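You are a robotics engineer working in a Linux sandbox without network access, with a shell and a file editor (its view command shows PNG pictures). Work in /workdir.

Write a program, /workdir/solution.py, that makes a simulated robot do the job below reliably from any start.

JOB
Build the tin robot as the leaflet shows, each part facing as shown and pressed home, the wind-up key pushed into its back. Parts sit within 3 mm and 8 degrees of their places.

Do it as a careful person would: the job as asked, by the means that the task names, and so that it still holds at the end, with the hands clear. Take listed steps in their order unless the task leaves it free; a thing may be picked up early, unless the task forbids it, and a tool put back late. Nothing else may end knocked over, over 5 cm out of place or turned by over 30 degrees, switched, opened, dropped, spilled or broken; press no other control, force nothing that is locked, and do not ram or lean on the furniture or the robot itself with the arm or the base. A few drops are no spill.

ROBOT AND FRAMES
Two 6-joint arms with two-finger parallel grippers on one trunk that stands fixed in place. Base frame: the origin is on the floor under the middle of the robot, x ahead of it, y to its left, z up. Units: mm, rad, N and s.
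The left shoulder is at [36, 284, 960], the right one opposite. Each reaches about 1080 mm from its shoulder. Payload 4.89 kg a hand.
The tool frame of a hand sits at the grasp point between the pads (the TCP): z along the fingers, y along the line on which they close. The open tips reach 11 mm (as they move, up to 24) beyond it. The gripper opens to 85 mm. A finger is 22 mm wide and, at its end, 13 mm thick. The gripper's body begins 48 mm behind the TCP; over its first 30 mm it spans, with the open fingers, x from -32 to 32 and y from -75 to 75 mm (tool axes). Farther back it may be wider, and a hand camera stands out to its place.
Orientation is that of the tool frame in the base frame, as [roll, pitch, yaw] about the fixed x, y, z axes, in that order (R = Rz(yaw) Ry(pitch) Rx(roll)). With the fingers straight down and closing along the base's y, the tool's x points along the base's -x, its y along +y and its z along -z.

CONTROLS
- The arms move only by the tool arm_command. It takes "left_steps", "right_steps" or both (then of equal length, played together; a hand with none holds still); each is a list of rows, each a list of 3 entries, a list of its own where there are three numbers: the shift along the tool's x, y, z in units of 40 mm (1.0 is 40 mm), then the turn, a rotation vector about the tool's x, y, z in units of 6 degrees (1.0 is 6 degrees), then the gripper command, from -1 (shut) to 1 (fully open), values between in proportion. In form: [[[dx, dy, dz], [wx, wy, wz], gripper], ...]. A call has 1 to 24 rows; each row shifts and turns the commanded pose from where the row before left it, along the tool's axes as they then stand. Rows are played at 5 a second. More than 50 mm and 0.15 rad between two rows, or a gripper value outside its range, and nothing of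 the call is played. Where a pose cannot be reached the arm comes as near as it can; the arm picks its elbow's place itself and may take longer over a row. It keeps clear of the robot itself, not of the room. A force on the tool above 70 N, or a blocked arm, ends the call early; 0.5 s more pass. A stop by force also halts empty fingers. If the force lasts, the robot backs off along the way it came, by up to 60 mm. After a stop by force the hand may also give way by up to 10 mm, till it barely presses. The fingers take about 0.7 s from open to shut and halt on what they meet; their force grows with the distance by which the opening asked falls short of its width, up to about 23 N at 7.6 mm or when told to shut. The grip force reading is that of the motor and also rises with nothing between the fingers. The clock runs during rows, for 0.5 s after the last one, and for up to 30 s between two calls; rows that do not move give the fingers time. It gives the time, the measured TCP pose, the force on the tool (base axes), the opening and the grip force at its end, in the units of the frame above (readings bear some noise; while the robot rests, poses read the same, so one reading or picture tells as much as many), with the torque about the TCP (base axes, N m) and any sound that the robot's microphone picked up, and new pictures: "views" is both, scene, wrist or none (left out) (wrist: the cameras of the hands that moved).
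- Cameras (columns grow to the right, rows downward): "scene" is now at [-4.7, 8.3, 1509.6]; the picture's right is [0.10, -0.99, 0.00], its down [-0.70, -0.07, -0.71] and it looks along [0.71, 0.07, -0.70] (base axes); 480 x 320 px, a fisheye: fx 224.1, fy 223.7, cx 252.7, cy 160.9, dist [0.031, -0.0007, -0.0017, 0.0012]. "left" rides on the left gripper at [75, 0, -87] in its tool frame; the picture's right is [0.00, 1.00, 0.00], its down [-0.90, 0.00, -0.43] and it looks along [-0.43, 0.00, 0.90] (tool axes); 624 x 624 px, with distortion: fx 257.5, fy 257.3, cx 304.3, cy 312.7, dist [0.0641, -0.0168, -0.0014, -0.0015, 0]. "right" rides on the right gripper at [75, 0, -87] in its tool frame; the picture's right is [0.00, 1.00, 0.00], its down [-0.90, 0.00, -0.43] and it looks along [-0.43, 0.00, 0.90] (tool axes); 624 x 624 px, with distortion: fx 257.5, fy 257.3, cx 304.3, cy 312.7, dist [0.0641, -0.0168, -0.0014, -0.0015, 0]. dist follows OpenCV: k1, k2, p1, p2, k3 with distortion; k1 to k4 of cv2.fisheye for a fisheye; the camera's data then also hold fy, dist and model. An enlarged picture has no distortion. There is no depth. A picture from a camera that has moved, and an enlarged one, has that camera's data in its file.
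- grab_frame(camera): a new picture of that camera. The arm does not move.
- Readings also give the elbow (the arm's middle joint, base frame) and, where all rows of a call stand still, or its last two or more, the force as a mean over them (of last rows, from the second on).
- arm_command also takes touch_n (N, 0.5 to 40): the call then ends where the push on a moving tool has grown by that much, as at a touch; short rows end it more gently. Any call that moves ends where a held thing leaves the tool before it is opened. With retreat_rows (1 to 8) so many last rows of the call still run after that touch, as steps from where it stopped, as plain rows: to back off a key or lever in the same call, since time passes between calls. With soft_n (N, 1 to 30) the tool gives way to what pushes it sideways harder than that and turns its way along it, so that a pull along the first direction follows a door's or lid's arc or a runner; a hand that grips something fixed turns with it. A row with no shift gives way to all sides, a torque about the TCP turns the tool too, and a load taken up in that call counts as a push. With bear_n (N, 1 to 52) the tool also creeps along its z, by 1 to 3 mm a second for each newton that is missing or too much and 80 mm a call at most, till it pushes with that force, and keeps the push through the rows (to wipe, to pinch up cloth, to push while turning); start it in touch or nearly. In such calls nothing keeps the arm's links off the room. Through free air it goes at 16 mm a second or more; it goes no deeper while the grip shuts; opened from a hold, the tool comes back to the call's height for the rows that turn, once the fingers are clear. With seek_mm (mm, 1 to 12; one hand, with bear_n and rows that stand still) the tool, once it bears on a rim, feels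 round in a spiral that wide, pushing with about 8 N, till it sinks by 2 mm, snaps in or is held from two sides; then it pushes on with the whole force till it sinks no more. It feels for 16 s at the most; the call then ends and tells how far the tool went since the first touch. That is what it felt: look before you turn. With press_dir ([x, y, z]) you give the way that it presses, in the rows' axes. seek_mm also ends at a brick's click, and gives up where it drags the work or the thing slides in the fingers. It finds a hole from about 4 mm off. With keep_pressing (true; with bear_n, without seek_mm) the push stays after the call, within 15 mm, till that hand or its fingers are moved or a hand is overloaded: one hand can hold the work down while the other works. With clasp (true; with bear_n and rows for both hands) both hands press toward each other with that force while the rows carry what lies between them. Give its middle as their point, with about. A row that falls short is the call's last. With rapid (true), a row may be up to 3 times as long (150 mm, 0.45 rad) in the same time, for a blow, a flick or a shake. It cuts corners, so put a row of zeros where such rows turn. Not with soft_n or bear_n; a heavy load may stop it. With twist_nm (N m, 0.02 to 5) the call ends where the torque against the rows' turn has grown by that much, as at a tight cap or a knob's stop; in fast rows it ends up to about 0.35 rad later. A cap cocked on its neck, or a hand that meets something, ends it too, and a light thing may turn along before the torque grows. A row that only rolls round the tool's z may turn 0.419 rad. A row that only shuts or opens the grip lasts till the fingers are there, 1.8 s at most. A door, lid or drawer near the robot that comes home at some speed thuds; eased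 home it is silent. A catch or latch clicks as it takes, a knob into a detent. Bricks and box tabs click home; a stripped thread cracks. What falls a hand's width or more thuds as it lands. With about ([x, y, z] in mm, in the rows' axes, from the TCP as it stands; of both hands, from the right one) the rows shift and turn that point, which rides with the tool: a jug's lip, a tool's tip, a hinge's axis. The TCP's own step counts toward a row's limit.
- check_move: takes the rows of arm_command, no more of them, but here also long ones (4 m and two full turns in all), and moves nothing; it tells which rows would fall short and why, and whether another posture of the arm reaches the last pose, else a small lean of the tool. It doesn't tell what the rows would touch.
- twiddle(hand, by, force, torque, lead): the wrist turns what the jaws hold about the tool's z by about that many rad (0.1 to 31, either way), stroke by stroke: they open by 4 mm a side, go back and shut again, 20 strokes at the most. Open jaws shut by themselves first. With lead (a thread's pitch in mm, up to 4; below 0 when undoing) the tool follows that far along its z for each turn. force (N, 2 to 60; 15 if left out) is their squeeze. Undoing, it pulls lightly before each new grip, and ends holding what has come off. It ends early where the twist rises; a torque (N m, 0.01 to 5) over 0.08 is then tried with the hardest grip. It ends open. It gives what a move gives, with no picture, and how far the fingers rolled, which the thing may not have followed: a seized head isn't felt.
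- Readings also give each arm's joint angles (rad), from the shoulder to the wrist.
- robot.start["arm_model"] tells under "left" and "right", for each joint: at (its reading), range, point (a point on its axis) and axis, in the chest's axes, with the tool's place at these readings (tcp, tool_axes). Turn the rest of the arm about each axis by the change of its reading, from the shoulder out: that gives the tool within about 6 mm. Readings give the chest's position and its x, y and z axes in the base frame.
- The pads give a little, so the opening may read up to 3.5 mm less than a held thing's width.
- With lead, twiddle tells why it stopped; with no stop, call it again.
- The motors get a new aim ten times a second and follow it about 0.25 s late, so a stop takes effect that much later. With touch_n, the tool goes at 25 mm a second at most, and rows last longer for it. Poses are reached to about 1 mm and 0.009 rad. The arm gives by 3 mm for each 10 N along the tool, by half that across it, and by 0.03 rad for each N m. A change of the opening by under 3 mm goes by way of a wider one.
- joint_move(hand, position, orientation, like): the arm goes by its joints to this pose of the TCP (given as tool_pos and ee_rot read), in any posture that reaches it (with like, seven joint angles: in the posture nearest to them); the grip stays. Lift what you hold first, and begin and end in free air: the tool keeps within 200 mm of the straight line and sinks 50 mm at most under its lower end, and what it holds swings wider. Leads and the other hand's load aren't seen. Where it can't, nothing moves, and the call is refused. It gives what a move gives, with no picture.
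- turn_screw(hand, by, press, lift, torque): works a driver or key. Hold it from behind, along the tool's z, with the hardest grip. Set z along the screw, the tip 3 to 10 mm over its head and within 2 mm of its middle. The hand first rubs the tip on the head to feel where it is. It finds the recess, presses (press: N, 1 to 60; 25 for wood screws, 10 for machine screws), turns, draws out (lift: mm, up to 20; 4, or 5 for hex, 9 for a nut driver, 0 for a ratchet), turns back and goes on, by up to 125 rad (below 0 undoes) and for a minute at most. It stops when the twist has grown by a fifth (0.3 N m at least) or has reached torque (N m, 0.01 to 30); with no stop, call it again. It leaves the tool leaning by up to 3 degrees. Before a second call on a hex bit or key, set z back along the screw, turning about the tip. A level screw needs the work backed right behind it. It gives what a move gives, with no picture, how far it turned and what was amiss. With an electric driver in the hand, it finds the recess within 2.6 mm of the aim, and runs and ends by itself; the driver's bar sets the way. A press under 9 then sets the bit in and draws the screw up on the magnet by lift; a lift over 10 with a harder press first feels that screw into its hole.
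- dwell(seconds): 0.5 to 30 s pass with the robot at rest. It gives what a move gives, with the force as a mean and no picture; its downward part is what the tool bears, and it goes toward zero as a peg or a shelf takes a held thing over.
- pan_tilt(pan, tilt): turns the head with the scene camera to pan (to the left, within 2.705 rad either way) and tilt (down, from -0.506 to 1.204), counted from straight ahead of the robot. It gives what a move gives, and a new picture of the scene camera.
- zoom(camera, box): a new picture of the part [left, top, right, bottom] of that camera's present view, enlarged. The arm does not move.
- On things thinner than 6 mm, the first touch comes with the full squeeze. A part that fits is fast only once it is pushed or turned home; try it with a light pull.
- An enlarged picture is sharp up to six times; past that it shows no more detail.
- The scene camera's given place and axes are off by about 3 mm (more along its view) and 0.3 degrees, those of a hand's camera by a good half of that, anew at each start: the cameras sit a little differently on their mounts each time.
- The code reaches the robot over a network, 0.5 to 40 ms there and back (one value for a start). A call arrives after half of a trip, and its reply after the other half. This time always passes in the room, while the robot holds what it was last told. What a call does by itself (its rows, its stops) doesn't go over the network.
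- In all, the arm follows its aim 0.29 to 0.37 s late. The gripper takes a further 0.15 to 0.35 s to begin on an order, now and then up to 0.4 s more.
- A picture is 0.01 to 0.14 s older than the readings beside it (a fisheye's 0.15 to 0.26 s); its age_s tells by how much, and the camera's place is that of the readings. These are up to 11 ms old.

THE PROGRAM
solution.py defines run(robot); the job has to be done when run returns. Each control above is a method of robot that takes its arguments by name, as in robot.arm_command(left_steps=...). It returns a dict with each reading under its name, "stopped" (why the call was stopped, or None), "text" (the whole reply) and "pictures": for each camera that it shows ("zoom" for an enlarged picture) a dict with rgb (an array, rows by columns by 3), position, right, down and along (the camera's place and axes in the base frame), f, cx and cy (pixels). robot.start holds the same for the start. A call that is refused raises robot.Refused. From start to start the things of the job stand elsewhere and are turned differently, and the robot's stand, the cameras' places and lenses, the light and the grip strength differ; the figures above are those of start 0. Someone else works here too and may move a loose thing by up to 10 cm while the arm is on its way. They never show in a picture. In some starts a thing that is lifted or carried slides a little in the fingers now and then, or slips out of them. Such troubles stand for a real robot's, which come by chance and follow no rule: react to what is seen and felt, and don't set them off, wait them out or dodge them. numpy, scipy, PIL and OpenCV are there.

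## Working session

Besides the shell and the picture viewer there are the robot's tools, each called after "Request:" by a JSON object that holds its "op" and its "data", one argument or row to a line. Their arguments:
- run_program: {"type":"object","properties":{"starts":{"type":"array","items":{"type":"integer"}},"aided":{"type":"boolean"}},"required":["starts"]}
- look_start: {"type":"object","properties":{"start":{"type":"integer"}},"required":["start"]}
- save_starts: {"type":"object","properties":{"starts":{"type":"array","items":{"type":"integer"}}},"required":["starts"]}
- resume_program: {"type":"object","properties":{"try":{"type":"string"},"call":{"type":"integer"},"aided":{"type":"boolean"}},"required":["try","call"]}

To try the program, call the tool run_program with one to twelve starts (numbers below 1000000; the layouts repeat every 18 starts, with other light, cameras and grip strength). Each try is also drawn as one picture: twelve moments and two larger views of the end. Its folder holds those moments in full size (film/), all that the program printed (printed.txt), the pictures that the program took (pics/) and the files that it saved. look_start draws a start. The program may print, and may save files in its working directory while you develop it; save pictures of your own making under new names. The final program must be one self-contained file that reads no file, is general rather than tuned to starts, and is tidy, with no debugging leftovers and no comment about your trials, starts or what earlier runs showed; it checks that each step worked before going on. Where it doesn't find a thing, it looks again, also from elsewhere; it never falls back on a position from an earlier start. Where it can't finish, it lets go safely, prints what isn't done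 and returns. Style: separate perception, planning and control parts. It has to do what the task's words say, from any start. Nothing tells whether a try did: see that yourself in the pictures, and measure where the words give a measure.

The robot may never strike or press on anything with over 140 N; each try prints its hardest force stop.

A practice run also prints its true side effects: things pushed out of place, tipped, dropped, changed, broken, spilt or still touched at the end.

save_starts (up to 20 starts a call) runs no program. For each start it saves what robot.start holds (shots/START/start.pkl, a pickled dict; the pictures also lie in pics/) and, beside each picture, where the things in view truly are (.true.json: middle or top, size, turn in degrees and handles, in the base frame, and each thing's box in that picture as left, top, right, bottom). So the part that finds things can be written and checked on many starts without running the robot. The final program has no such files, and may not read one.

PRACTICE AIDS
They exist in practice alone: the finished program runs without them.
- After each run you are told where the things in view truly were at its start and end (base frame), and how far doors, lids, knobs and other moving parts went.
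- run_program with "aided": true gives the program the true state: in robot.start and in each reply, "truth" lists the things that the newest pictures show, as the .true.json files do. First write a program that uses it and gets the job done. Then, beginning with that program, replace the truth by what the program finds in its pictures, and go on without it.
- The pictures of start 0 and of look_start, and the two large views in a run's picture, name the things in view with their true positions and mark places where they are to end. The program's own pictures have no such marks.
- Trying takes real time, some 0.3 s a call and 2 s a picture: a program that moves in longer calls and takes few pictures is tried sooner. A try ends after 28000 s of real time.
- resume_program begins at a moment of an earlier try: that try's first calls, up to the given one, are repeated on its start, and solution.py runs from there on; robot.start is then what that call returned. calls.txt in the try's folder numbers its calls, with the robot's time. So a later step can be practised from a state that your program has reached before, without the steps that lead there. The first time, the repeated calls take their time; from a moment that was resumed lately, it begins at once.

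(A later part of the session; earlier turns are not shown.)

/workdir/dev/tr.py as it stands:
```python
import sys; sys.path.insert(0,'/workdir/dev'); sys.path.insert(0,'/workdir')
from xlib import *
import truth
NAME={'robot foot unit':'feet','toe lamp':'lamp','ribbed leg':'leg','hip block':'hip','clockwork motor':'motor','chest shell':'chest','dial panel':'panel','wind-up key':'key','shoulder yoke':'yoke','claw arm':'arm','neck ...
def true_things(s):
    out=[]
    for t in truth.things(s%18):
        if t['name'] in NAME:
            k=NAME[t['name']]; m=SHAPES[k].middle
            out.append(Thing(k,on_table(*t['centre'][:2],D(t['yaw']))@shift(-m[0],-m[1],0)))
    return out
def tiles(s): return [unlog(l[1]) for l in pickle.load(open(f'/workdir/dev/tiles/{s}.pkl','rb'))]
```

```bash
cd /workdir; sed -n 1,300p src/g_job.py
```

```text
# ---------------------------------------------------------------------- job

TILES = ((675, 410), (950, 410), (950, 140), (675, 140))
CAMERA_SLACK = (2.0, 2.0, 3.0, 0.006, 0.006, 0.006, 0.003)
CAMERA_DRIFT = (0.3, 0.3, 0.3, 0.002, 0.002, 0.002, 1e-4)
TOY_SLACK = (2, 2, 0.2, 2e-3, 2e-3, 0.04)
HELD_SLACK = (0.7, 0.5, 0.8, 0.008, 0.015, 0.015)
SLID_SLACK = (3, 0.5, 4, 0.01, 0.12, 0.02)
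SEATED_SLACK = (0.4, 0.4, 0.4, 0.03, 0.03, 0.04)
PART_SEEN, TOY_SEEN = 0.3, 0.24
HOVER = 14.0
PATIENCE = 8


def overlook(point):
    """A tool pose from which the camera sees the table far around a point."""
    eye = (viewpoint(np.asarray(point, float), 0, np.radians(70), 400) @ CAMERA_IN_TOOL)[:3, 3]
    tool = tool_at((0, 0, 0), 0, np.radians(20))
    return shift(*eye - apply(tool, CAMERA_IN_TOOL[:3, 3])) @ tool


def around(point, radius):
    """A test of whether points lie within a distance of this one, seen from above."""
    return lambda points: norm((points - point)[..., :2], axis=-1) < radius


class Traveller:
    """Gets the hands about, clear of the things and of each other."""

    def __init__(self, robot):
        self.body = Body(robot)
        self.hands = self.body.hands
        self.world = None

    def obstacles(self):
        return Boxes.join([self.world.obstacles(), OVER_PARTS])

    def route(self, hand, start, goal):
        bulk = hand.other.bulk
        obstacles = Boxes.join([self.obstacles(), bulk])
        pace, lanes = (25, list(self.world.lanes(start, goal, hand.load))) if hand.load else (45, [])
        for margin in (16, 10) if (clearance(hand.name, goal, hand.carried, bulk) or 0) > 8 else ():
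            if path := find_route(hand.name, start, goal, hand.carried, obstacles, margin, pace, lanes):
                return path
        return None

    def travel(self, hand, goal, lift=False):
        """Go to a pose above the loose parts, if asked after rising straight up; returns whether there was a way."""
        rise = between(hand.tool, LIFT @ hand.tool, 25) if lift else []
        path = self.route(hand, rise[-1] if lift else hand.tool, goal)
        if path and hand.play(rise + rise[-1:] + path + [goal] * 2):
            raise Trouble(f'the {hand.name} hand was stopped on its way')
        return bool(path)

    def go(self, hand, goal, lift=False):
        """Travel, with the other hand making way if need be."""
        if not (self.travel(hand, goal, lift) or self.park(hand.other) and self.travel(hand, goal, lift)):
            raise Trouble(f'the {hand.name} hand has no free way')

    def park(self, hand):
        goal = tool_at((560, hand.sign * 520, 1020))
        return np.abs(goal - hand.tool)[:3, 3].max() < 20 or self.travel(hand, goal)

    def can_stand(self, hand, tool):
        """Whether an empty hand has room to open at a pose, the other hand aside."""
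        boxes = Boxes.join([hand.carried, hand_boxes(OPEN)])
        return strain(hand.name, tool) is not None and clearance(hand.name, tool, boxes, self.obstacles()) > 20

    def headroom(self, hand, tool):
        """How far above a pose the hand is clear of the toy and of whatever may stand on the table."""
        obstacles = Boxes.join([boxes_of(self.world.toy), OVER_PARTS])
        return next((z for z in range(0, 240, 4) if hand.carried.at(shift(z=z) @ tool).gap(obstacles) > 13.5), 0)

    def take_stand(self, hands, target, angles, distance, blockers):
        """Stand one of the hands where it sees a point, from the first of the angles (yaw, elevation) that serves."""
        ring, options = lathe([(12, 4)], target, sides=8), []
        for rank, ((yaw, elevation), hand) in enumerate(itertools.product(angles, hands)):
            pose = viewpoint(target, yaw, elevation, distance)
            if self.can_stand(hand, pose):
                eye = (pose @ CAMERA_IN_TOOL)[:3, 3]
                hidden = sum(t.shape.hides(apply(inv(t.pose), ring), apply(inv(t.pose), eye)).sum() for t in blockers)
                options.append((rank / len(hands) + 2 * hidden, hand, pose))
        for _, hand, pose in sorted(options, key=lambda option: option[0]):
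            if np.abs(pose - hand.tool)[:3, 3].max() < 15 or self.travel(hand, pose) or \
                    len(hands) > 1 and self.park(hand.other) and self.travel(hand, pose):
                hand.fingers(OPEN)
                return hand
        return None

    def nearest_first(self, point):
        return sorted(self.hands.values(), key=lambda hand: -hand.sign * point[1])


class Observer(Traveller):
    """Takes pictures from fitting places and keeps the world up to date with them."""

    surveyed = False

    def wide_views(self):
        """Pictures of the whole table, taken with both hands."""
        if self.world:
            for hand in self.hands.values():
                self.go(hand, overlook((TILES[0][0], hand.sign * TILES[0][1], TABLE_Z)))
                hand.fingers(OPEN)
        views = []
        for x, y in TILES:
            points = {name: (x, hand.sign * y, TABLE_Z) for name, hand in self.hands.items()}
            self.body.together({name: overlook(point) for name, point in points.items()})
            views += [self.hands[name].look(point, 205) for name, point in points.items()]
        return views

    def close_view(self, thing, yaws, radius):
        """A list with a close picture of a loose part, taken toward one of the yaws; empty if no hand gets there."""
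        angles = itertools.product(yaws, (0.7, 0.95))
        hand = self.take_stand(self.nearest_first(thing.middle), thing.middle, angles, 220, self.world.others(thing))
        return [hand.look(thing.middle, radius)] if hand else []

    def look_around(self):
        """Find everything anew; what is missing is sought from other sides as well."""
        views = self.wide_views()
        if self.surveyed:
            self.update(views)
        else:
            self.survey(views)
        self.search(views)
        for (x, y), side in itertools.product(TILES[::-1], SIDES):
            point, aside = np.array([x, side * y, TABLE_Z]), np.random.default_rng().choice(SIDES)
            angles = itertools.product((aside, -aside, aside / 2), (1.0, 0.8))
            if self.world.missing and (hand := self.take_stand(self.nearest_first(point), point, angles, 400, ())):
                self.search([hand.look(point, 190)])

    def survey(self, views):
        """Find the parts, correct both cameras on them, and tell fronts from backs."""
        self.world = world = World(Room(views))
        world.loose += find_parts(views, PARTS, world.room.holds)
        self.calibrate(views)
        self.calibrate(views + [view for hand in self.hands.values() for view in self.circle(hand)])
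        for thing in world.loose:
            self.tell_front(thing)
        self.surveyed = True

    def calibrate(self, views):
        fit([on_its_rest(thing, 5, 0.1) for thing in self.world.loose], views, camera_slack=CAMERA_SLACK, reach=4.0, gap=2.0)
        for view in views:
            self.hands[view.camera].error = view.error

    def circle(self, hand):
        """Close pictures of one large part from several sides, or of another if that one is gone."""
        def stands(thing):
            poses = [viewpoint(thing.middle, yaw, elevation, distance) for yaw, elevation, distance in
                     ((np.pi / 2, 0.95, 190), (0, 0.7, 200), (-np.pi / 2, 0.95, 190), (np.pi, 1.15, 250))]
            return sorted((pose for pose in poses if self.can_stand(hand, pose)), key=lambda p: solve_arm(hand.name, p)[0][5])

        views, large = [], [thing for thing in self.world.loose if thing.kind not in ROUND]
        large.sort(key=lambda thing: -len(stands(thing)) - thing.shape.radius / 50 - hand.sign * thing.middle[1] / 400)
        for target in large[:3]:
            for pose in stands(target):
                self.go(hand, pose)
                view = hand.look(target.middle, 100)
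                if polish(Thing(target.kind, target.pose), [view], self.world.others(target)) < 0.45:
                    break
                views.append(view)
            else:
                break
        return views

    def tell_front(self, thing):
        """Look squarely at the front or back of a part that is nearly alike on both."""
        if thing.kind not in BADGES or not thing.upright:
            return
        others, ways = self.world.others(thing), (thing, turned_round(thing))
        for asides in ((0.2, -0.2), (0.7, -0.7), (1.1, -1.1)):
            yaws = [yaw_of(thing.pose) - side * np.pi / 2 + aside for aside in asides for side in SIDES]
            for view in self.close_view(thing, yaws, 2 * thing.shape.radius):
                for way in ways:
                    polish(way, [view], others)
                lead = badge_evidence(ways[0], view, others) - badge_evidence(ways[1], view, others)
                if abs(lead) > 0.15:
                    thing.pose = ways[int(lead < 0)].pose
                    return

    def update(self, views):
        """Measure the toy again, and forget the loose parts that are no longer in their places."""
        def tried(stand):
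            toy = Group(toy_at(stand, len(world.toy)), (6, 6, 0.01, 1e-4, 1e-4, 0.1))
            seek(toy, views, world.loose)
            fit([toy], views, world.loose, reach=0.9, gap=2.0)
            return toy.share, toy.things

        world = self.world
        if len(world.toy) == 1:
            world.loose.append(world.toy.pop())
        if world.toy:
            fits = [tried(on_table(*world.stand[:2, 3], yaw_of(world.stand)))]
            if fits[0][0] < PART_SEEN:
                seeds = [p for view in views for p in proposals(view, ['feet'], around(world.stand[:3, 3], 160))]
                seeds.sort(key=lambda seed: -seed[0])
                fits += [tried(feet.pose @ turn(z=flip)) for _, feet in seeds[:5] for flip in (0, np.pi)]
            world.toy = max(fits, key=lambda found: found[0])[1]
        world.loose = [thing for thing in world.loose if polish(thing, views, world.others(thing)) > 0.55]

    def search(self, views):
        """Look in these pictures for the missing parts, however they lie, and at each find from close by."""
        world = self.world
        finds = list(find_parts(views, world.missing.elements(), world.room.holds, world.things, toppled=True))
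        world.loose += finds
        for find in finds:
            close = [view for side in SIDES for view in self.close_view(
                find, side * np.array([0.8, 1.4, 2.0, 0.3, 2.6]), max(70, 2 * find.shape.radius))]
            if close:
                world.loose.remove(find)
                for thing in find_parts(close, [find.kind], around(find.middle, 45), world.things, toppled=True):
                    world.loose.append(thing)
                    self.tell_front(thing)

    def sight(self, hand, thing):
        """Measure a part on the table from close by; one that is not there is forgotten."""
        view, group = hand.look(thing.middle, thing.shape.radius + 18), on_its_rest(thing, 2.0, 0.05)
        seek(group, [view], self.world.things, 600)
        fit([group], [view], self.world.things, reach=0.5)
        if group.share < PART_SEEN:
            self.world.loose.remove(thing)
            raise Trouble(f'the {thing.kind} is not where it should be')

    def watch(self, hand, step):
        """Stand a free hand where its camera sees a step's seat from the side."""
        seat = (self.world.stand @ withdrawn(step, step.depth))[:3, 3]
        azimuths = (100, 85, 70) if step.kind == 'key' else (45, 60, 30, 75)
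        angles = np.radians(list(itertools.product(azimuths, (20, 32)))) * (-hand.sign, 1)
        self.take_stand([hand], seat, angles, 290, self.world.loose)

    def toy_group(self, step):
        """The toy, set level about a step's seat, as a group that may have slid, most of all along a sideways push."""
        world, seat = self.world, step.seat[:3, 3]
        stand = on_table(*apply(world.stand, seat)[:2], yaw_of(world.stand)) @ shift(-seat[0], -seat[1])
        world.toy = toy_at(stand, len(world.toy))
        return Group(world.toy, np.add(TOY_SLACK, (0, 2 * step.side[1], 0, 0, 0, 0)), stand)

    def line_up(self, hand, step):
        """Measure the toy and a hand's load with both cameras."""
        load, toy = hand.load, self.toy_group(step)
        load.pose = hand.tool @ hand.hold
        point = ((self.world.stand @ withdrawn(step, step.depth - 10))[:3, 3] + load.middle) / 2
        views = [each.look(point, max(60, norm(load.middle - point) + load.shape.radius + 8)) for each in (hand, hand.other)]
        blockers, part = self.world.things + [load], Group([load], HELD_SLACK, hand.tool)
        seek(toy, views, blockers, 600)
        seek(part, views, blockers, 600)
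        fit([toy, part], views, blockers, CAMERA_DRIFT, reach=0.9)
        slid = Group([Thing(load.kind, load.pose)], SLID_SLACK, hand.tool @ shift(z=fingertip(hand.width) - 8))
        seek(slid, views, self.world.things)
        fit([slid], views, self.world.things, reach=0.9)
        if slid.share > part.share + 0.05:
            part, load.pose = slid, slid.things[0].pose
        if toy.share < TOY_SEEN or part.share < PART_SEEN:
            raise Trouble(f'the toy or the held {load.kind} is not as expected')
        hand.hold = inv(hand.tool) @ load.pose

    def shortfalls(self, views, indices):
        """How far these parts of the toy are short of their seats; None for one that is not seen."""
        world, toy, results = self.world, self.toy_group(STEPS[indices[0]]), []
        seek(toy, views, world.things, 600)
        fit([toy], views, world.things, reach=0.9, gap=1.5)
        for step, thing in ((STEPS[k], world.toy[k]) for k in indices):
            copy = Thing(thing.kind, world.stand @ withdrawn(step, 1.5))
            slack = np.add(SEATED_SLACK, (*np.multiply(step.side, 3), 0, 0, 0))
            part = Group([copy], slack, shift(*copy.middle) @ turn(z=yaw_of(world.stand)))
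            seek(part, views, world.others(thing), 900)
            fit([part], views, world.others(thing), reach=0.9)
            way = (copy.middle - thing.middle) @ world.stand[:3, :3]
            results.append(way @ step.side if part.share >= PART_SEEN else None)
        return results

    def inspect(self, watcher):
        """How far the toy's newest part is short of its seat, or None; in doubt the other hand looks as well."""
        index, views = len(self.world.toy) - 1, []
        for hand in (watcher, watcher.other):
            self.watch(hand, STEPS[index])
            thing = self.world.toy[index]
            views.append(hand.look(thing.middle, max(60, thing.shape.radius + 20)))
            short, = self.shortfalls(views, [index])
            if short is not None and short < 1.5:
                break
        return short


class Handler(Observer):
    """Takes parts from the table and sets them down."""

    def take(self, thing, grasp):
        hand = self.hands[grasp.hand]
        thing.pose, hand.asked = grasp.pose, grasp.opening
        self.go(hand, LIFT @ thing.pose @ grasp.grip)
        self.sight(hand, thing)
        tool = thing.pose @ grasp.grip
        if hand.glide((shift(z=LIFT[2, 3] - 8) @ tool, 12), (tool, 5), touch_n=6):
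            raise Trouble(f'something is in the way of the {thing.kind}')
        hand.settle(tool, 0.8)
        hand.fingers(0)
```

```bash
cd /workdir; sed -n 301,600p src/g_job.py; cat dev/trace.py dev/inject.py
```

```text
        self.world.loose.remove(thing)
        if not -3.5 < hand.width - grasp.width < 2.5:
            hand.fingers(grasp.opening)
            raise Trouble(f'the fingers did not find the {thing.kind}')
        missed = (inv(hand.tool) @ tool)[:3, 3]
        hand.load, hand.grasp, hand.hold = thing, grasp, shift(missed[0], 0, missed[2]) @ inv(grasp.grip)
        return hand

    def put_down(self, hand, pose, lift=True):
        """Lower the load to a pose on the table and let go; returns False if something else is there."""
        thing, tool = hand.load, pose @ inv(hand.hold)
        self.go(hand, LIFT @ tool, lift)
        legs = ((LIFT[2, 3] - 8, 12), (8, 5), (-30, 2))
        hand.glide(*((shift(z=z) @ tool, pace) for z, pace in legs), touch_n=3)
        if hand.tool[2, 3] > tool[2, 3] + 14:
            hand.glide((LIFT @ tool, 20))
            return False
        thing.pose, hand.load = shift(*(hand.tool - tool)[:2, 3]) @ pose, None
        hand.fingers(hand.grasp.opening)
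        hand.rise(LIFT[2, 3])
        if thing.resting:
            self.world.loose.append(thing)
            self.sight(hand, thing)
        else:
            self.look_around()
        return True

    def move(self, thing, grasp, pose):
        toppled = not thing.upright
        if not self.put_down(self.take(thing, grasp), pose):
            raise Trouble(f'something stands where the {thing.kind} was to go')
        if toppled and thing in self.world.loose:
            self.tell_front(thing)

    def set_free(self, hand):
        """Get a hand that met trouble up into free air, and empty."""
        if height := self.headroom(hand, hand.tool):
            hand.rise(height)
        if hand.load:
            hand.load.pose, blocked = hand.tool @ hand.hold, []
            spots = self.world.free_spots(hand.load, laid(hand.load.kind, hand.grasp.pose))
            for pose in itertools.chain.from_iterable(spots):
                if all(norm((pose - other)[:2, 3]) > 90 for other in blocked) and \
                        access(hand.name, pose @ inv(hand.hold), hand.grasp.opening, self.world.obstacles()) > 6:
                    if self.put_down(hand, pose, lift=False):
                        break
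                    blocked.append(pose)

    def clear_site(self):
        for thing in self.world.in_the_way():
            if plan := self.world.plan_betterment(thing):
                self.move(*plan)


class Builder(Handler):
    """Carries out the steps in their order, checking each."""

    def __init__(self, robot):
        super().__init__(robot)
        self.doubts = set()

    def loose(self, kind):
        parts = [thing for thing in self.world.loose if thing.kind == kind]
        if not parts:
            raise Trouble(f'the {kind} is not to be seen')
        return sorted(parts, key=lambda thing: not thing.upright)

    def make_handier(self, thing):
        plan = self.world.plan_betterment(thing)
        if not plan:
            raise Trouble(f'there is no way to take the {thing.kind}')
        self.move(*plan)

    def lay_foundation(self):
        """Stand the foot unit on the site, facing the robot."""
        world = self.world
        for _ in range(5):
            feet, = self.loose('feet')
            off = inv(world.site) @ feet.pose
            if norm(off[:3, 3]) < 10 and norm(rotvec(off)) < 0.1:
                world.loose.remove(feet)
                world.toy.append(feet)
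                return
            askew = [world.site @ turn(z=yaw) for yaw in YAWS[1:]]
            if plan := world.plan_move(feet, np.eye(4), [[world.site], askew]):
                self.move(feet, *plan)
            else:
                self.make_handier(feet)
        raise Trouble('the foot unit cannot be brought to the site')

    def fetch(self, step):
        """Take a part for a step, first standing it up or moving it to a better place if need be."""
        for _ in range(5):
            parts = self.loose(step.kind)
            options = [(cost, thing, grasp) for thing in parts for cost, grasp in self.world.fitting_grasps(thing, step)]
            if options:
                _, thing, grasp = min(options, key=lambda option: option[0])
                self.watch(self.hands[grasp.hand].other, step)
                return self.take(thing, grasp)
            self.make_handier(parts[0])
        raise Trouble(f'the {step.kind} cannot be gripped for fitting')

    def aim(self, hand, step, distance):
        """The tool pose that holds the load so far short of its seat; a panel keeps off the chest till it is low."""
        off = shift(y=-4) if step.kind == 'panel' and distance > step.depth + 8 else np.eye(4)
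        return self.world.stand @ off @ withdrawn(step, distance) @ inv(hand.hold)

    def short(self, hand, step):
        """How far a hand's load is short of its seat."""
        return (inv(self.world.stand) @ hand.tool @ hand.hold - step.seat)[:3, 3] @ step.side

    def present(self, hand, step):
        """Bring the load to just before its seat."""
        hover = self.aim(hand, step, step.depth + HOVER)
        height = self.headroom(hand, hover) if step.side[2] else 0
        self.go(hand, shift(z=height) @ hover, lift=True)
        if height:
            hand.glide((shift(z=height - 4) @ hover, 12), (hover, 5), touch_n=4)
        self.watch(hand.other, step)

    def lower_in(self, hand, step):
        """Ease the load down into its seat, nudging it past a rim; returns whether it is well in."""
        enough = min(step.depth - 3, 9) if step.catch else 4
        for _ in range(3):
            stages = ((step.depth - 3, 1.5), (2.5, 4), (-0.7, 1.5))
            hand.glide(*((self.aim(hand, step, distance), pace) for distance, pace in stages
                         if distance < self.short(hand, step) - 0.5), touch_n=3)
            before = self.short(hand, step)
            if before > enough:
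                hand.bear(6)
            if not enough < self.short(hand, step) < before - 2:
                break
        return self.short(hand, step) <= enough

    def slide_in(self, hand, step):
        """Push the load in from the side, looking after each stage, as the toy may slide; returns whether it is home."""
        for distance in (step.depth / 2, -1, -1):
            hand.glide((self.aim(hand, step, distance), 2), touch_n=3)
            self.line_up(hand, step)
            if not 1.2 < self.short(hand, step) < step.depth - 14:
                break
        return self.short(hand, step) < 2.2

    def insert(self, hand, step):
        """Line the load up and put it in, or else draw it back; returns whether it is in."""
        done = False
        try:
            self.line_up(hand, step)
            hand.settle(self.aim(hand, step, step.depth + 3))
            done = self.lower_in(hand, step) if step.side[2] else self.slide_in(hand, step)
        finally:
            way = step.depth + HOVER - self.short(hand, step)
            if not done and hand.load and way > 2:
                hand.glide((shift(*self.world.stand[:3, :3] @ step.side * way) @ hand.tool, 6))
        return done

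    def fit_part(self, step):
        """Fetch a part, put it in and press it home; returns the hand, now empty."""
        hand = self.fetch(step)
        self.present(hand, step)
        self.body.sounds.clear()
        if not any(self.insert(hand, step) for _ in range(3)):
            raise Trouble(f'the {step.kind} does not go in')
        for force in (7, 12, 15):
            if force <= step.catch and 'snap' not in self.body.sounds:
                hand.bear(force)
        hand.load = None
        self.world.toy = toy_at(self.world.stand, len(self.world.toy) + 1)
        hand.fingers(hand.grasp.width + 12)
        hand.rise(50)
        return hand

    def push(self, step, force):
        """Press a part of the toy down with the fingertips; returns the hand."""
        grip = GRIPS[step.kind]
        width = grip.width - 14 if grip.width > 20 else 0
        top = self.world.stand @ step.seat @ shift(grip.x, grip.y, SHAPES[step.kind].high[2] + fingertip(width))
        options = [(hand, top @ across(grip.axis, flip)) for hand in self.hands.values() for flip in (0, np.pi)]
        hand, tool = min(options, key=lambda option: strain(option[0].name, option[1]) or np.inf)
        hand.asked = width
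        height = max(self.headroom(hand, tool), 28)
        self.go(hand, shift(z=height) @ tool)
        hand.glide((shift(z=height - 4) @ tool, 12), (shift(z=10) @ tool, 4), (shift(z=-12) @ tool, 2), touch_n=3)
        hand.bear(force)
        hand.glide((shift(z=height) @ tool, 12))
        return hand

    def secure(self, hand, step):
        """See that the toy's newest part is home, pushing it if need be; returns whether it is, or None if it is not seen."""
        forces = [0.7 * step.catch, step.catch] if step.catch else [6] * step.side[2]
        while (short := self.inspect(hand.other)) is not None:
            home = short < 2 and ('snap' in self.body.sounds or not step.catch)
            if home or not forces:
                return home
            hand = self.push(step, forces.pop(0))
        return None

    def do_step(self):
        world, index = self.world, len(self.world.toy)
        step, home = STEPS[index], None
        if step.kind in world.missing:
            # A part that slipped may have fallen into its seat.
            world.toy = toy_at(world.stand, index + 1)
            home = self.secure(self.nearest_first((world.stand @ step.seat)[:3, 3])[0], step)
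            del world.toy[index + (home is not None):]
        if home is None:
            home = self.secure(self.fit_part(step), step)
        if home is None:
            del world.toy[index:]
            self.look_around()
            if step.kind not in world.missing or len(world.toy) < index:
                raise Trouble(f'the {step.kind} did not stay in its seat')
            world.toy = toy_at(world.stand, index + 1)
        if not home:
            self.doubts.add(index)
        if 'pop' in self.body.sounds:
            for central in [s for s in STEPS[:index + 1] if s.catch and s.seat[0, 3] == 0][-1:]:
                self.push(central, 20)

    def review(self):
        """Look at the finished toy from both sides, and note what stands out of its seat."""
        middle, views = apply(self.world.stand, (0, 0, 120)), []
        for hand, azimuths in zip(self.hands.values(), ((-40, -55), (95, 80))):
            if self.take_stand([hand], middle, np.radians(list(itertools.product(azimuths, (20, 32)))), 340, ()):
                views.append(hand.look(middle, 135))
        indices = [k for k in range(1, len(STEPS)) if PARTS[k] not in ('motor', 'collar')]
        self.doubts.update(k for k, short in zip(indices, self.shortfalls(views, indices)) if short and short > 3)

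    def work(self):
        """Build on from whatever state things are in."""
        if self.world:
            for hand in self.hands.values():
                self.set_free(hand)
        self.look_around()
        if self.world.site is None:
            self.world.choose_site()
        self.clear_site()
        if not self.world.toy:
            self.lay_foundation()
        while len(self.world.toy) < len(STEPS):
            self.do_step()
        self.review()

    @property
    def built(self):
        return len(self.world.toy) if self.world else 0

    def build(self):
        """Work till the toy is done, or till trouble has come too often at one step; then withdraw and report."""
        troubles = collections.Counter()
        try:
            while troubles[self.built] < PATIENCE:
                try:
                    self.work()
                    break
                except Trouble as trouble:
                    print(f'Trouble: {trouble}.')
                    troubles[self.built] += 1
        finally:
            for action, hand in itertools.product((self.set_free, self.park), self.hands.values() if self.world else ()):
                with contextlib.suppress(Trouble):
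                    action(hand)
            print(f'Not fitted: {", ".join(PARTS[self.built:]) or "nothing"}.')
            print(f'Fitted, but not known to be home: {", ".join(PARTS[k] for k in sorted(self.doubts)) or "nothing"}.')


def run(robot):
    Builder(robot).build()


# ---- development harness (not part of the final program)
import pickle, time, traceback, os, copy
np.set_printoptions(precision=1, suppress=True, linewidth=200)
RESUME = None
STOP_AFTER = None
_B = [None]; _N = [0]; _PIC = [0]; _TAG = ['']
_out = open('trace.txt', 'w')
def say(*a):
    b = _B[0]
    print(f"[{b.body.state['time']:.0f} c{_N[0]}]" if b else '', *a, file=_out, flush=True)
def P(p): return f'{p[:3,3]} r{np.degrees(rotvec(p))}'
class Counting:
    def __init__(s, r): s._r = r; s.start = r.start; s.Refused = r.Refused
    def __getattr__(s, n):
        f = getattr(s._r, n)
        def g(**k):
            _N[0] += 1; rep = f(**k)
            if n != 'zoom':
                extra = [l[:50] for l in rep['text'].split('\n') if not any(x in l for x in ('_tool_pos', '_ee_rot', '_ft_force', '_torque', '_grip_width', '_grasp_force', 'joint angles', '_elbow', 'chest ', 'head pan', 'time:', 'mean force', 'joints allow', 'stops so far'))]
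                if extra or rep['stopped'] or 'bear_n' in k:
                    h = 'left' if 'left_steps' in k else 'right'
                    say('   >', h[0], {a: b for a, b in k.items() if 'steps' not in a}, np.array(rep[h + '_ft_force']), 'w', rep[h + '_grip_width'], 'z', rep[h + '_tool_pos'][2], ' | '.join(extra), '' if not rep['stopped'] or rep['stopped'][:20] in rep['text'] else rep['stopped'])
            return rep
        return g
_look = Hand.look
def look(self, point, radius):
    v = _look(self, point, radius); v.n = _PIC[0]; _PIC[0] += 1
    d = norm((self.tool @ CAMERA_IN_TOOL)[:3, 3] - v.given[:3, 3])
    if d > 1.6: say('   moving picture', v.n, round(d, 2))
    dump(v, []); return v
Hand.look = look
def dump(v, things):
    os.makedirs('v', exist_ok=True)
    pickle.dump((_TAG[0], dict(rgb=cv2.imencode('.jpg', v.rgb, [1, 97, cv2.IMWRITE_JPEG_SAMPLING_FACTOR, cv2.IMWRITE_JPEG_SAMPLING_FACTOR_444])[1], given=v.given, gf=v.given_focal, c=v.centre, hands=v.hands, camera=v.camera, error=v.error), [(t.kind, t.pose) for t in things]), open(f'v/{v.n}.pkl', 'wb'))
_seek = seek
def seek(group, views, *a, **k):
    if not hasattr(group, 'p0'): group.p0 = group.things[0].pose
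    return _seek(group, views, *a, **k)
_fit = fit
def fit(groups, views, *a, **k):
    for g in groups:
        if not hasattr(g, 'p0'): g.p0 = g.things[0].pose
    _fit(groups, views, *a, **k)
    if len(groups) > 3:
        say('  calib', {v.camera: f'{v.error[:3]} {np.degrees(v.error[3:6]).round(2).tolist()} {1000*v.error[6]:.1f}' for v in views}, 'shares', ' '.join(f'{g.things[0].kind[:3]}{g.share*100:.0f}' for g in groups))
    else:
        say('  fit', _TAG[0], [v.n for v in views], ' | '.join(f'{g.things[-1].kind if len(g.things)==1 else "toy"} {g.share:.2f}/{g.length:.0f} {P(inv(g.frame) @ g.things[0].pose @ inv(g.p0) @ g.frame)}' for g in groups))
    for v in views: dump(v, [t for g in groups for t in g.things])
def wrapm(name, before=None, after=None):
    f = getattr(Builder, name)
    def g(self, *a, **k):
        old = _TAG[0]; _TAG[0] = name
        if before: before(self, *a, **k)
        try: r = f(self, *a, **k)
        except Trouble as e:
            if not getattr(e, 'said', 0): say('TROUBLE in', name, e); e.said = 1
            raise
        finally: _TAG[0] = old
        if after: after(self, r, *a, **k)
        return r
    setattr(Builder, name, g)
def save(self, name):
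    st = dict(world=self.world, hands={n: {k: v for k, v in h.__dict__.items() if k != 'body'} for n, h in self.hands.items()}, extra={k: v for k, v in self.__dict__.items() if k not in ('body', 'hands', 'world') and k[0] != '_'}, n=_N[0])
    class Pk(pickle.Pickler):
        def reducer_override(s, o):
            if type(o).__name__ in ('World', 'Room', 'Thing', 'Boxes'): return _blank, (type(o).__name__,), o.__dict__
            if type(o).__name__ in ('Grasp', 'Step'): return _tuple, (type(o).__name__, tuple(o))
            return NotImplemented
        def persistent_id(s, o): return o.__name__ if o is _blank or o is _tuple else None
    Pk(open(f's{_N[0]}.pkl', 'wb')).dump(st); say('== state', name, f'call {_N[0]} cpu {time.process_time():.0f}')
def _blank(n): return globals()[n].__new__(globals()[n])
def _tuple(n, t): return globals()[n](*t)
def load(self, path):
    class Up(pickle.Unpickler):
        def persistent_load(s, n): return globals()[n]
    st = Up(open(path, 'rb')).load(); self.world = st['world']; self.__dict__.update(st['extra']); _N[0] = st['n']
    for n, d in st['hands'].items(): self.hands[n].__dict__.update(d)
class Stop(BaseException): pass
def at_step(self):
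    save(self, f'{len(self.world.toy)} {PARTS[len(self.world.toy)]}')
    if STOP_AFTER is not None and len(self.world.toy) > STOP_AFTER: raise Stop
def lst(T): return '; '.join(f'{t.kind} {t.middle[0]:.1f},{t.middle[1]:.1f},{np.degrees(yaw_of(t.pose)):.0f}' + ('' if t.upright else f' up{t.pose[2,:3]}') for t in T)
def pre_look(s):
    if s.world: save(s, 'look_around')
    s._known = {id(t) for t in s.world.loose} if s.world else set(); s._keep = list(s.world.loose) if s.world else []
def surveyed(s, r):
    say('found', lst([t for t in s.world.loose if id(t) not in s._known]), 'MISSING' * bool(s.world.missing), *s.world.missing.elements()); s._keep = []
wrapm('lay_foundation', lambda s: save(s, 'foundation'))
wrapm('do_step', at_step)
wrapm('take', None, lambda s, h, t, g: say('  took', lst([t]), h.name, f'w {h.width} ({g.width:.1f}) tilt {np.degrees(np.arccos(min(1,-h.tool[2,2]))):.0f}', P(h.hold @ g.grip)))
wrapm('insert', None, lambda s, r, h, st: say(f'  insert {r}', P(inv(s.world.toy[0].pose @ st.seat) @ h.tool @ h.hold)))
wrapm('shortfalls', None, lambda s, r, *a: say('  short', [x if x is None else round(float(x), 1) for x in r]))
wrapm('push', lambda s, st, f: say('  PUSH', st.kind, f))
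wrapm('put_down', lambda s, h, p, **k: say('  put', lst([Thing(h.load.kind, p)]), f'tilt {np.degrees(np.arccos(min(1,-(p@inv(h.hold))[2,2]))):.0f}'))
for _n in ('line_up', 'go', 'tell_front', 'set_free', 'inspect', 'search', 'review', 'work', 'circle'): wrapm(_n)
wrapm('look_around', pre_look, surveyed)
_find = find_parts
def find_parts(views, wanted, allowed, known=(), toppled=False):
    wanted = list(wanted); r = _find(views, wanted, allowed, known, toppled)
    if wanted and toppled:
        say('  find', wanted, [getattr(v, 'n', 0) for v in views], [(lst([t]), round(x, 2)) for t, x in r.items()])
        for v in views: dump(v, list(r))
    return r
_badge = badge_evidence
def badge_evidence(t, v, b):
    r = _badge(t, v, b)
    if r: say('  badge', lst([t]), v.n, round(float(r), 2)); dump(v, [t])
    return r
TIME_CAP = 2200
_check = Hand.check_load
def check_load(self):
    if self.body.state['time'] > TIME_CAP and not _STOPPED: _STOPPED.append(1); raise Stop
    if self.load and self.width < self.grasp.width - 5: say('  SLIP', self.load.kind, 'w', self.width, self.tool[:3, 3])
    _check(self)
_STOPPED = []
Hand.check_load = check_load
_run = run
def run(robot):
    global RESUME
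    if robot.start.get('time', 1) < 0.5: RESUME = None
    if RESUME: robot.start['pictures'] = {h: None for h in HANDS}
    init = Builder.__init__
    def init2(self, r):
        init(self, r)
        if RESUME:
            load(self, RESUME)
            if 'left_tool_pos' not in self.body.state: self.body.state = r.dwell(seconds=0.5)
        _B[0] = self
    Builder.__init__ = init2
    try: _run(Counting(robot))
    except Stop: pass
    except Exception: say(traceback.format_exc()); print(traceback.format_exc()[-600:])
    b = _B[0]; save(b, 'end')
    if b.world and b.world.toy: say('toy', P(b.world.toy[0].pose))
    print('parts', len(b.world.toy), 'time', b.body.state['time'], 'calls', _N[0], 'cpu', round(time.process_time()))
import random as _rnd
_R = _rnd.Random(); _play = Hand.play; _DROPS = collections.Counter()
def play(self, path, **o):
    if self.load and not o and len(path) > 8 and _DROPS[self.load.kind] < (2 if PARTS.count(self.load.kind) > 1 else 1) and _R.random() < INJECT:
        _DROPS[self.load.kind] += 1; k = _R.randint(2, min(len(path) - 5, 16)); rows = self.rows(path[:k + 5])
        for r in rows[k:]: r[2] = min(1, (self.width + 14) / 42.5 - 1)
        say('  INJECT', self.load.kind, 'row', k, 'of', len(path), path[k][:3, 3], 'from', self.tool[:3, 3])
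        self.body.command({self.name: rows}); self.asked = 0; _play(self, [self.tool] * 2)
        self.load = None; raise Trouble('injected')
    return _play(self, path, **o)
Hand.play = play
```

```bash
cd /workdir; ls /tmp/*.py; ls dev; ls runs | tail -12; cat dev/ov.py dev/st.py; grep -n "find\|found" runs/028_start5/trace.txt | cut -c1-260 | head -70
```

```text
/tmp/a.py
/tmp/e1.py
/tmp/ed.py
/tmp/keep.py
/tmp/t.py
/tmp/t10.py
/tmp/t11.py
/tmp/t2.py
/tmp/t3.py
/tmp/t4.py
/tmp/t5.py
/tmp/t6.py
/tmp/t7.py
/tmp/t8.py
/tmp/t9.py
/tmp/x.py
__pycache__
after_hip.pkl
ba0.py
colours.pkl
core.py
ed.py
fake.py
fing.pkl
fit0.pkl
geom0.py
grip.pkl
inject.py
lib0.py
models0.py
ov.py
show.py
src_026
src_028
src_ctx3
st.py
standup.py
t1.py
tiles
tr.py
trace.py
xlib.py
021_start0
022_start0
023_start2
024_start2
025_start0
026_start0
027_start1
027_start2
027_start3
027_start4
028_start5
028_start6
import sys; sys.path.insert(0,'/workdir/dev')
from core import *
import pickle
def loadview(run,n):
    tag,d,things=pickle.load(open(f'{run}/v/{n}.pkl','rb')); g=d['given']
    v=View(dict(rgb=cv2.imdecode(d['rgb'],1),cx=d['c'][0],cy=d['c'][1],position=g[:3,3],right=g[:3,0],down=g[:3,1],along=g[:3,2],f=d['gf']),d['camera'],d['error'],d['hands'])
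    return tag,v,[Thing(k,p) for k,p in things]
def draw(v,T,tag=''):
    im=np.ascontiguousarray(v.rgb[...,::-1])
    for t in T:
        p,d,w=visible_edges([t],v,T,1.2)
        for q,a in zip(v.project(p),w): cv2.circle(im,tuple((q*4).round().astype(int).tolist()),3,(255,0,255) if a>.5 else (255,255,0),-1,cv2.LINE_AA,2)
    im=np.ascontiguousarray(im[::-1,::-1]); cv2.putText(im,tag,(5,25),0,.8,(255,255,255),2); return im
if __name__=='__main__':
    run,idx=sys.argv[1],eval(sys.argv[2]); cols=int(sys.argv[3]) if len(sys.argv)>3 else 3; size=int(sys.argv[4]) if len(sys.argv)>4 else 500
    ims=[]
    for n in idx:
        tag,v,T=loadview(run,abs(n)); ims.append(cv2.resize(draw(v,T if n>=0 else [],f'{n} {tag}'),(size,size),interpolation=cv2.INTER_AREA))
    ims+=[ims[0]*0]*(-len(ims)%cols)
    cv2.imwrite('/tmp/ov.png',np.vstack([np.hstack(ims[i:i+cols]) for i in range(0,len(ims),cols)]))
import sys; sys.path.insert(0,'/workdir/dev')
import core, pickle
from core import *
np.set_printoptions(precision=1,suppress=True,linewidth=200)
def P(p): return f'{p[:3,3]} r{np.degrees(rotvec(p))}'
def _blank(n): return getattr(core,n).__new__(getattr(core,n))
def _tuple(n,t): return getattr(core,n)(*t)
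def state(path):
    class Up(pickle.Unpickler):
        def persistent_load(s,n): return globals()[n]
    return Up(open(path,'rb')).load()
6:[70 c33]   find ['chest'] [0, 1, 2, 3, 4, 5, 6, 7] []
7:[80 c35]   find ['chest'] [18] [('chest 673.2,104.7,132', np.float64(0.65))]
8:[87 c39]   find ['chest'] [19, 20] [('chest 675.1,62.4,-170 up[-1.  0.  0.]', np.float64(0.55))]
9:[87 c39] found hip 851.9,239.6,-165; lamp 929.9,253.5,130; yoke 711.5,345.8,-124; arm 866.9,-167.2,8; motor 736.2,-30.1,-13; beacon 1029.0,-339.8,135; panel 658.9,-77.3,52; arm 860.7,411.2,15; lamp 632.3,79.2,148; aerial 638.4,-20.2,-134; key 826.0,-319.3,29
18:[138 c67]   find ['lamp', 'chest'] [24, 25, 26, 27, 28, 29, 30, 31] [('lamp 855.0,34.4,-151', np.float64(0.74)), ('chest 663.0,70.9,-50', np.float64(0.65))]
19:[149 c71]   find ['lamp'] [32, 33] [('lamp 855.2,34.4,-134', np.float64(0.79))]
20:[160 c76]   find ['chest'] [34, 35] [('chest 662.8,70.8,-51', np.float64(0.86))]
22:[160 c77] found lamp 855.2,34.4,-134; chest 662.9,70.9,-51 
31:[198 c99]   find ['aerial'] [38, 39, 40, 41, 42, 43, 44, 45] [('aerial 713.4,-181.9,170', np.float64(0.75))]
32:[207 c103]   find ['aerial'] [46, 47] [('aerial 713.2,-181.9,134', np.float64(0.84))]
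33:[207 c103] found aerial 713.2,-181.9,134 
39:[235 c114] == state foundation call 114 cpu 50
47:[266 c135]   find ['feet'] [51, 52, 53, 54, 55, 56, 57, 58] [('feet 784.6,60.8,1', np.float64(0.68))]
48:[289 c140]   find ['feet'] [59, 60] [('feet 784.3,60.5,0', np.float64(0.77))]
49:[289 c140] found feet 784.3,60.5,0 
50:[289 c140] == state foundation call 140 cpu 66
63:[356 c175]   find ['lamp'] [64, 65, 66, 67, 68, 69, 70, 71] [('lamp 859.5,38.4,-151', np.float64(0.75))]
64:[366 c179]   find ['lamp'] [72, 73] [('lamp 855.0,41.7,123 up[-0. -0. -1.]', np.float64(0.79))]
65:[366 c179] found feet 731.1,45.1,-91; lamp 855.0,41.7,123 up[-0. -0. -1.] 
74:[405 c202]   find ['lamp'] [75, 76, 77, 78, 79, 80, 81, 82] [('lamp 850.1,24.0,61 up[-0.  1. -0.]', np.float64(0.68))]
75:[418 c207]   find ['lamp'] [83, 84] [('lamp 850.7,24.2,62 up[ 0.  1. -0.]', np.float64(0.69))]
76:[418 c207] found lamp 850.7,24.2,62 up[ 0.  1. -0.] 
82:[442 c216] == state foundation call 216 cpu 81
130:[604 c305]   find ['leg'] [102, 103, 104, 105, 106, 107, 108, 109] [('leg 789.6,-163.3,-104 up[-0.  1. -0.]', np.float64(0.72))]
131:[615 c309]   find ['leg'] [110, 111] [('leg 789.0,-162.6,75 up[0. 1. 0.]', np.float64(0.77))]
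132:[615 c309] found leg 789.0,-162.6,75 up[0. 1. 0.] 
142:[650 c330]   find ['leg'] [113, 114, 115, 116, 117, 118, 119, 120] [('leg 819.8,-108.0,139', np.float64(0.57))]
143:[664 c335]   find ['leg'] [121, 122] [('leg 823.1,-108.7,137', np.float64(0.52))]
144:[664 c335] found leg 823.1,-108.7,137 
150:[688 c353]   find ['leg'] [124, 125, 126, 127, 128, 129, 130, 131] [('leg 1012.5,166.3,-173', np.float64(0.52))]
151:[702 c357]   find ['leg'] [132, 133] [('leg 1024.3,136.7,-18 up[ 0.  1. -0.]', np.float64(0.51))]
152:[702 c357] found leg 1024.3,136.7,-18 up[ 0.  1. -0.] 
157:[721 c371]   find ['leg'] [134, 135, 136, 137, 138, 139, 140, 141] [('leg 819.7,-107.8,139', np.float64(0.55))]
158:[737 c376]   find ['leg'] [142, 143] [('leg 823.7,-109.1,137', np.float64(0.52))]
159:[737 c376] found leg 823.7,-109.1,137 
165:[760 c394]   find ['leg'] [145, 146, 147, 148, 149, 150, 151, 152] [('leg 819.2,-107.2,139', np.float64(0.54))]
166:[776 c399]   find ['leg'] [153, 154] [('leg 822.9,-108.1,-142', np.float64(0.53))]
167:[776 c399] found leg 822.9,-108.1,-142 
173:[798 c417]   find ['leg'] [156, 157, 158, 159, 160, 161, 162, 163] [('leg 1012.7,166.5,-173', np.float64(0.51))]
174:[811 c421]   find ['leg'] [164, 165] [('leg 1024.2,136.7,162 up[0. 1. 0.]', np.float64(0.51))]
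175:[811 c421] found leg 1024.2,136.7,162 up[0. 1. 0.] 
180:[830 c435]   find ['leg', 'head'] [166, 167, 168, 169, 170, 171, 172, 173] [('head 723.1,201.9,172', np.float64(0.52)), ('leg 1011.8,141.9,174', np.float64(0.51))]
181:[855 c439]   find ['head'] [174, 175] [('head 723.3,201.6,173', np.float64(0.74))]
183:[866 c445]   find ['leg'] [177, 178] [('leg 1028.0,151.6,-16 up[ 0.  1. -0.]', np.float64(0.53))]
184:[866 c445] found head 723.2,200.9,172; leg 1028.0,151.6,-16 up[ 0.  1. -0.] 
```

```bash
cd /workdir; grep -n "find\|found\|TROUBLE\|INJECT" runs/028_start6/trace.txt | cut -c1-220 | head -90; cat /tmp/t4.py
```

```text
7:[85 c40] found key 765.7,-436.6,148; feet 695.8,99.6,65; yoke 647.4,-134.5,-82; beacon 841.4,-415.0,176; collar 796.2,-164.4,174; lamp 761.0,-320.6,140; arm 967.3,-330.1,88; motor 896.3,-104.8,-159; lamp 775.9,2.7,156;
11:[98 c44]   INJECT aerial row 6 of 15 [791.9 102.3 860. ] from [797.   80.8 766.8]
14:[102 c46] TROUBLE in go the aerial slipped
16:[120 c61]   find ['aerial'] [21, 22, 23, 24, 25, 26, 27, 28] [('aerial 794.4,110.4,-134', np.float64(0.77))]
17:[129 c65]   find ['aerial'] [29, 30] [('aerial 794.5,110.7,-131', np.float64(0.87))]
18:[129 c65] found aerial 794.5,110.7,-131 
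19:[129 c65] == state foundation call 65 cpu 27
23:[145 c70]   INJECT feet row 13 of 30 [684.7  89.9 903.2] from [689.7 102.1 821.2]
25:[151 c72] TROUBLE in go the feet slipped
27:[167 c87]   find ['feet'] [32, 33, 34, 35, 36, 37, 38, 39] [('feet 684.9,84.0,-3', np.float64(0.86))]
28:[188 c92]   find ['feet'] [40, 41] [('feet 685.5,84.3,-3', np.float64(0.83))]
29:[188 c92] found feet 685.5,84.3,-3 
30:[188 c92] == state foundation call 92 cpu 42
38:[230 c108] TROUBLE in take the fingers did not find the lamp
40:[247 c124]   find ['lamp'] [45, 46, 47, 48, 49, 50, 51, 52] [('lamp 807.7,-381.9,139', np.float64(0.85))]
41:[257 c128]   find ['lamp'] [53, 54] [('lamp 807.3,-381.3,-122', np.float64(0.95))]
42:[257 c128] found feet 660.5,45.0,-90; lamp 807.3,-381.3,-122 
43:[257 c128] == state foundation call 128 cpu 48
47:[269 c133]   INJECT lamp row 11 of 33 [ 772.5 -291.2  900. ] from [ 806.8 -380.7  766.5]
50:[274 c135] TROUBLE in go the lamp slipped
52:[290 c150]   find ['lamp'] [56, 57, 58, 59, 60, 61, 62, 63] [('lamp 766.5,-281.6,-144', np.float64(0.86))]
53:[299 c154]   find ['lamp'] [64, 65] [('lamp 766.0,-281.4,-121', np.float64(0.95))]
54:[299 c154] found feet 660.5,45.0,-90; lamp 766.0,-281.4,-121 
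55:[299 c154] == state foundation call 154 cpu 53
83:[374 c196]   INJECT leg row 9 of 25 [871.2 271.6 900. ] from [939.  339.4 794.1]
86:[380 c198] TROUBLE in go the leg slipped
89:[396 c213]   find ['leg'] [75, 76, 77, 78, 79, 80, 81, 82] [('leg 861.9,262.2,101', np.float64(0.64))]
90:[407 c217]   find ['leg'] [83, 84] [('leg 862.9,263.0,-139', np.float64(0.78))]
91:[407 c217] found leg 862.9,263.0,-139 
95:[419 c222]   INJECT leg row 14 of 23 [736.6 137.  900. ] from [863.  263.2 793.9]
98:[425 c224] TROUBLE in go the leg slipped
101:[442 c239]   find ['leg'] [86, 87, 88, 89, 90, 91, 92, 93] [('leg 729.3,128.2,175', np.float64(0.59))]
102:[455 c244]   find ['leg'] [94, 95] [('leg 729.8,129.7,-140', np.float64(0.73))]
103:[455 c244] found leg 729.8,129.7,-140 
126:[530 c280]   INJECT hip row 14 of 29 [767.3 112.  900. ] from [838.9 157.5 763.2]
128:[536 c282] TROUBLE in go the hip slipped
131:[552 c297]   find ['hip', 'chest', 'aerial'] [105, 106, 107, 108, 109, 110, 111, 112] [('aerial 622.4,354.9,128 up[-0.   1.  -0.1]', np.float64(0.88)), ('hip 795.6,120.5,-146', np.float64(0.75)), ('chest 648.7,235.4,
132:[567 c301]   find ['aerial'] [113, 114] [('aerial 623.7,355.5,126 up[ 0.   1.  -0.1]', np.float64(0.88))]
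133:[578 c306]   find ['hip'] [115, 116] [('hip 793.2,119.0,-146 up[ 0. -0. -1.]', np.float64(0.72))]
134:[587 c310]   find ['chest'] [117, 118] [('chest 650.3,235.8,-62 up[ 0.  0. -1.]', np.float64(0.91))]
135:[587 c310] found aerial 623.7,355.5,126 up[ 0.   1.  -0.1]; hip 793.2,119.0,-146 up[ 0. -0. -1.]; chest 650.3,235.8,-62 up[ 0.  0. -1.] 
148:[655 c345]   find ['hip', 'arm'] [122, 123, 124, 125, 126, 127, 128, 129] [('hip 742.7,238.9,120', np.float64(0.78)), ('arm 742.7,339.9,18', np.float64(0.79))]
149:[673 c349]   find ['hip'] [130, 131] [('hip 743.1,239.2,120', np.float64(0.69))]
151:[688 c356]   find ['arm'] [133, 134] [('arm 743.7,339.6,18', np.float64(0.84))]
152:[688 c356] found hip 743.2,239.8,120; arm 743.7,339.6,18 
156:[700 c361] TROUBLE in take the fingers did not find the hip
166:[714 c376]   find ['hip'] [136, 137, 138, 139, 140, 141, 142, 143] [('hip 745.5,232.4,121', np.float64(0.78))]
169:[725 c380]   find ['hip'] [144, 145] [('hip 746.4,232.7,120', np.float64(0.69))]
173:[733 c383] found hip 746.2,232.6,120 
217:[804 c417]   INJECT motor row 12 of 21 [770.8 -22.7 900. ] from [ 896.  -104.3  786.5]
221:[809 c419] TROUBLE in go the motor slipped
231:[826 c434]   find ['motor'] [154, 155, 156, 157, 158, 159, 160, 161] [('motor 693.5,140.3,-87 up[ 0. -1. -0.]', np.float64(0.82))]
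234:[841 c438]   find ['motor'] [162, 163] [('motor 694.9,141.6,-86 up[ 0. -1.  0.]', np.float64(0.8))]
235:[841 c438] found motor 694.9,141.6,-86 up[ 0. -1.  0.] 
282:[922 c474] TROUBLE in take the chest is not where it should be
291:[937 c488]   find ['chest'] [173, 174, 175, 176, 177, 178, 179, 180] [('chest 739.5,209.8,90 up[ 0. -1.  0.]', np.float64(0.83))]
294:[949 c492]   find ['chest'] [181, 182] [('chest 740.6,210.3,90 up[ 0. -1.  0.]', np.float64(0.79))]
295:[949 c492] found chest 740.6,210.3,90 up[ 0. -1.  0.] 
303:[960 c496]   INJECT chest row 7 of 24 [728.9 210.1 900. ] from [727.3 209.4 779.8]
307:[965 c498] TROUBLE in go the chest slipped
317:[981 c513]   find ['chest'] [184, 185, 186, 187, 188, 189, 190, 191] [('chest 686.7,166.5,104 up[-0. -1. -0.]', np.float64(0.84))]
320:[992 c517]   find ['chest'] [192, 193] [('chest 687.2,167.1,104 up[ 0. -1. -0.]', np.float64(0.8))]
321:[992 c517] found chest 687.2,167.1,104 up[ 0. -1. -0.] 
421:[1165 c595]   INJECT yoke row 8 of 22 [ 647.7 -133.6  975.7] from [ 647.7 -133.6  796.3]
425:[1170 c597] TROUBLE in go the yoke slipped
435:[1186 c612]   find ['yoke'] [216, 217, 218, 219, 220, 221, 222, 223] [('yoke 651.1,-137.8,-82', np.float64(0.84))]
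438:[1204 c616]   find ['yoke'] [224, 225] [('yoke 650.6,-137.5,-82', np.float64(0.7))]
441:[1207 c618] found yoke 651.2,-137.4,-82 
496:[1289 c660]   INJECT arm row 10 of 35 [ 918.2 -301.7  950.2] from [ 941.1 -328.6  780.9]
500:[1294 c662] TROUBLE in go the arm slipped
510:[1311 c677]   find ['arm', 'beacon'] [236, 237, 238, 239, 240, 241, 242, 243] [('beacon 837.5,-422.5,-176', np.float64(0.86)), ('arm 832.1,-403.6,-175 up[-1. -0. -0.]', np.float64(0.63))]
513:[1324 c681]   find ['beacon'] [244, 245] [('beacon 837.1,-420.5,-132', np.float64(0.87))]
516:[1332 c685]   find ['arm'] [246, 247] [('arm 832.1,-405.8,-158 up[-1. -0.  0.]', np.float64(0.61))]
517:[1332 c685] found beacon 837.1,-420.5,-132; arm 832.1,-405.8,-158 up[-1. -0.  0.] 
521:[1339 c687] TROUBLE in take the arm is not where it should be
531:[1355 c702]   find ['arm'] [249, 250, 251, 252, 253, 254, 255, 256] [('arm 830.2,-403.2,-177 up[-1. -0.  0.]', np.float64(0.63))]
534:[1368 c706]   find ['arm'] [257, 258] [('arm 826.5,-402.1,-174 up[-1. -0. -0.]', np.float64(0.59))]
535:[1368 c706] found arm 826.5,-402.1,-174 up[-1. -0. -0.] 
539:[1375 c708] TROUBLE in take the arm is not where it should be
549:[1391 c723]   find ['arm'] [260, 261, 262, 263, 264, 265, 266, 267] [('arm 831.9,-403.9,-175 up[-1. -0.  0.]', np.float64(0.62))]
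552:[1404 c727]   find ['arm'] [268, 269] [('arm 835.8,-404.8,-158 up[-1. -0.  0.]', np.float64(0.62))]
553:[1404 c727] found arm 835.8,-404.8,-158 up[-1. -0.  0.] 
557:[1411 c729] TROUBLE in take the arm is not where it should be
567:[1426 c744]   find ['arm'] [271, 272, 273, 274, 275, 276, 277, 278] [('arm 830.9,-404.4,-172 up[-1. -0.  0.]', np.float64(0.59))]
570:[1440 c748]   find ['arm'] [279, 280] [('arm 827.6,-401.6,-176 up[-1. -0. -0.]', np.float64(0.58))]
571:[1440 c748] found arm 827.6,-401.6,-176 up[-1. -0. -0.] 
575:[1447 c750] TROUBLE in take the arm is not where it should be
585:[1463 c765]   find ['arm'] [282, 283, 284, 285, 286, 287, 288, 289] [('arm 831.9,-403.6,-175 up[-1. -0.  0.]', np.float64(0.61))]
588:[1475 c769]   find ['arm'] [290, 291] [('arm 827.9,-401.4,-175 up[-1. -0. -0.]', np.float64(0.63))]
589:[1475 c769] found arm 827.9,-401.4,-175 up[-1. -0. -0.] 
import sys; sys.path.insert(0,"/workdir/dev")
from tr import *
KINDS=['feet','lamp','lamp','leg','leg','hip','motor','chest','panel','key','yoke','arm','arm','collar','head','beacon','aerial','aerial']
for s in eval(sys.argv[1]):
    T=true_things(s); V=tiles(s); t0=time.process_time()
    R=Room(V); t1=time.process_time()
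    F=find_parts(V,KINDS,R.holds)
    out=[]
    for f,sc in F.items():
        ts=[t for t in T if t.kind==f.kind]; d=min([norm(t.middle-f.middle) for t in ts]+[999])
        if d>8:
            near=min(T,key=lambda t:norm(t.middle-f.middle))
            if len(ts)==KINDS.count(f.kind) or norm((near.middle-f.middle)[:2])<25: out.append(f'BAD {f.kind} {sc:.2f} {f.middle[:2].round()} near {near.kind} {norm(near.middle-f.middle):.0f}')
            else: out.append(f'?{f.kind} {sc:.2f}')
        elif f.kind not in ROUND:
            t=min(ts,key=lambda t:norm(t.middle-f.middle)); a=np.degrees(wrap(yaw_of(f.pose)-yaw_of(t.pose),np.pi if f.kind=='motor' else 2*np.pi))
            if abs(a)>6: out.append(f'YAW {f.kind} {a:.0f} {sc:.2f}')
    miss=list(KINDS); [miss.remove(f.kind) for f in F]
    w=sorted(F,key=F.get)[:2]
    print(s,f'{t1-t0:.1f} {time.process_time()-t1:.1f}s front {R.front:.0f} miss',miss,'weak',[(f.kind,round(float(F[f]),2)) for f in w],out,flush=True)
    pickle.dump(([(f.kind,f.pose,sc) for f,sc in F.items()],R.front,R.leaflet),open(f'/workdir/dev/tiles/found{s}.pkl','wb'))
```

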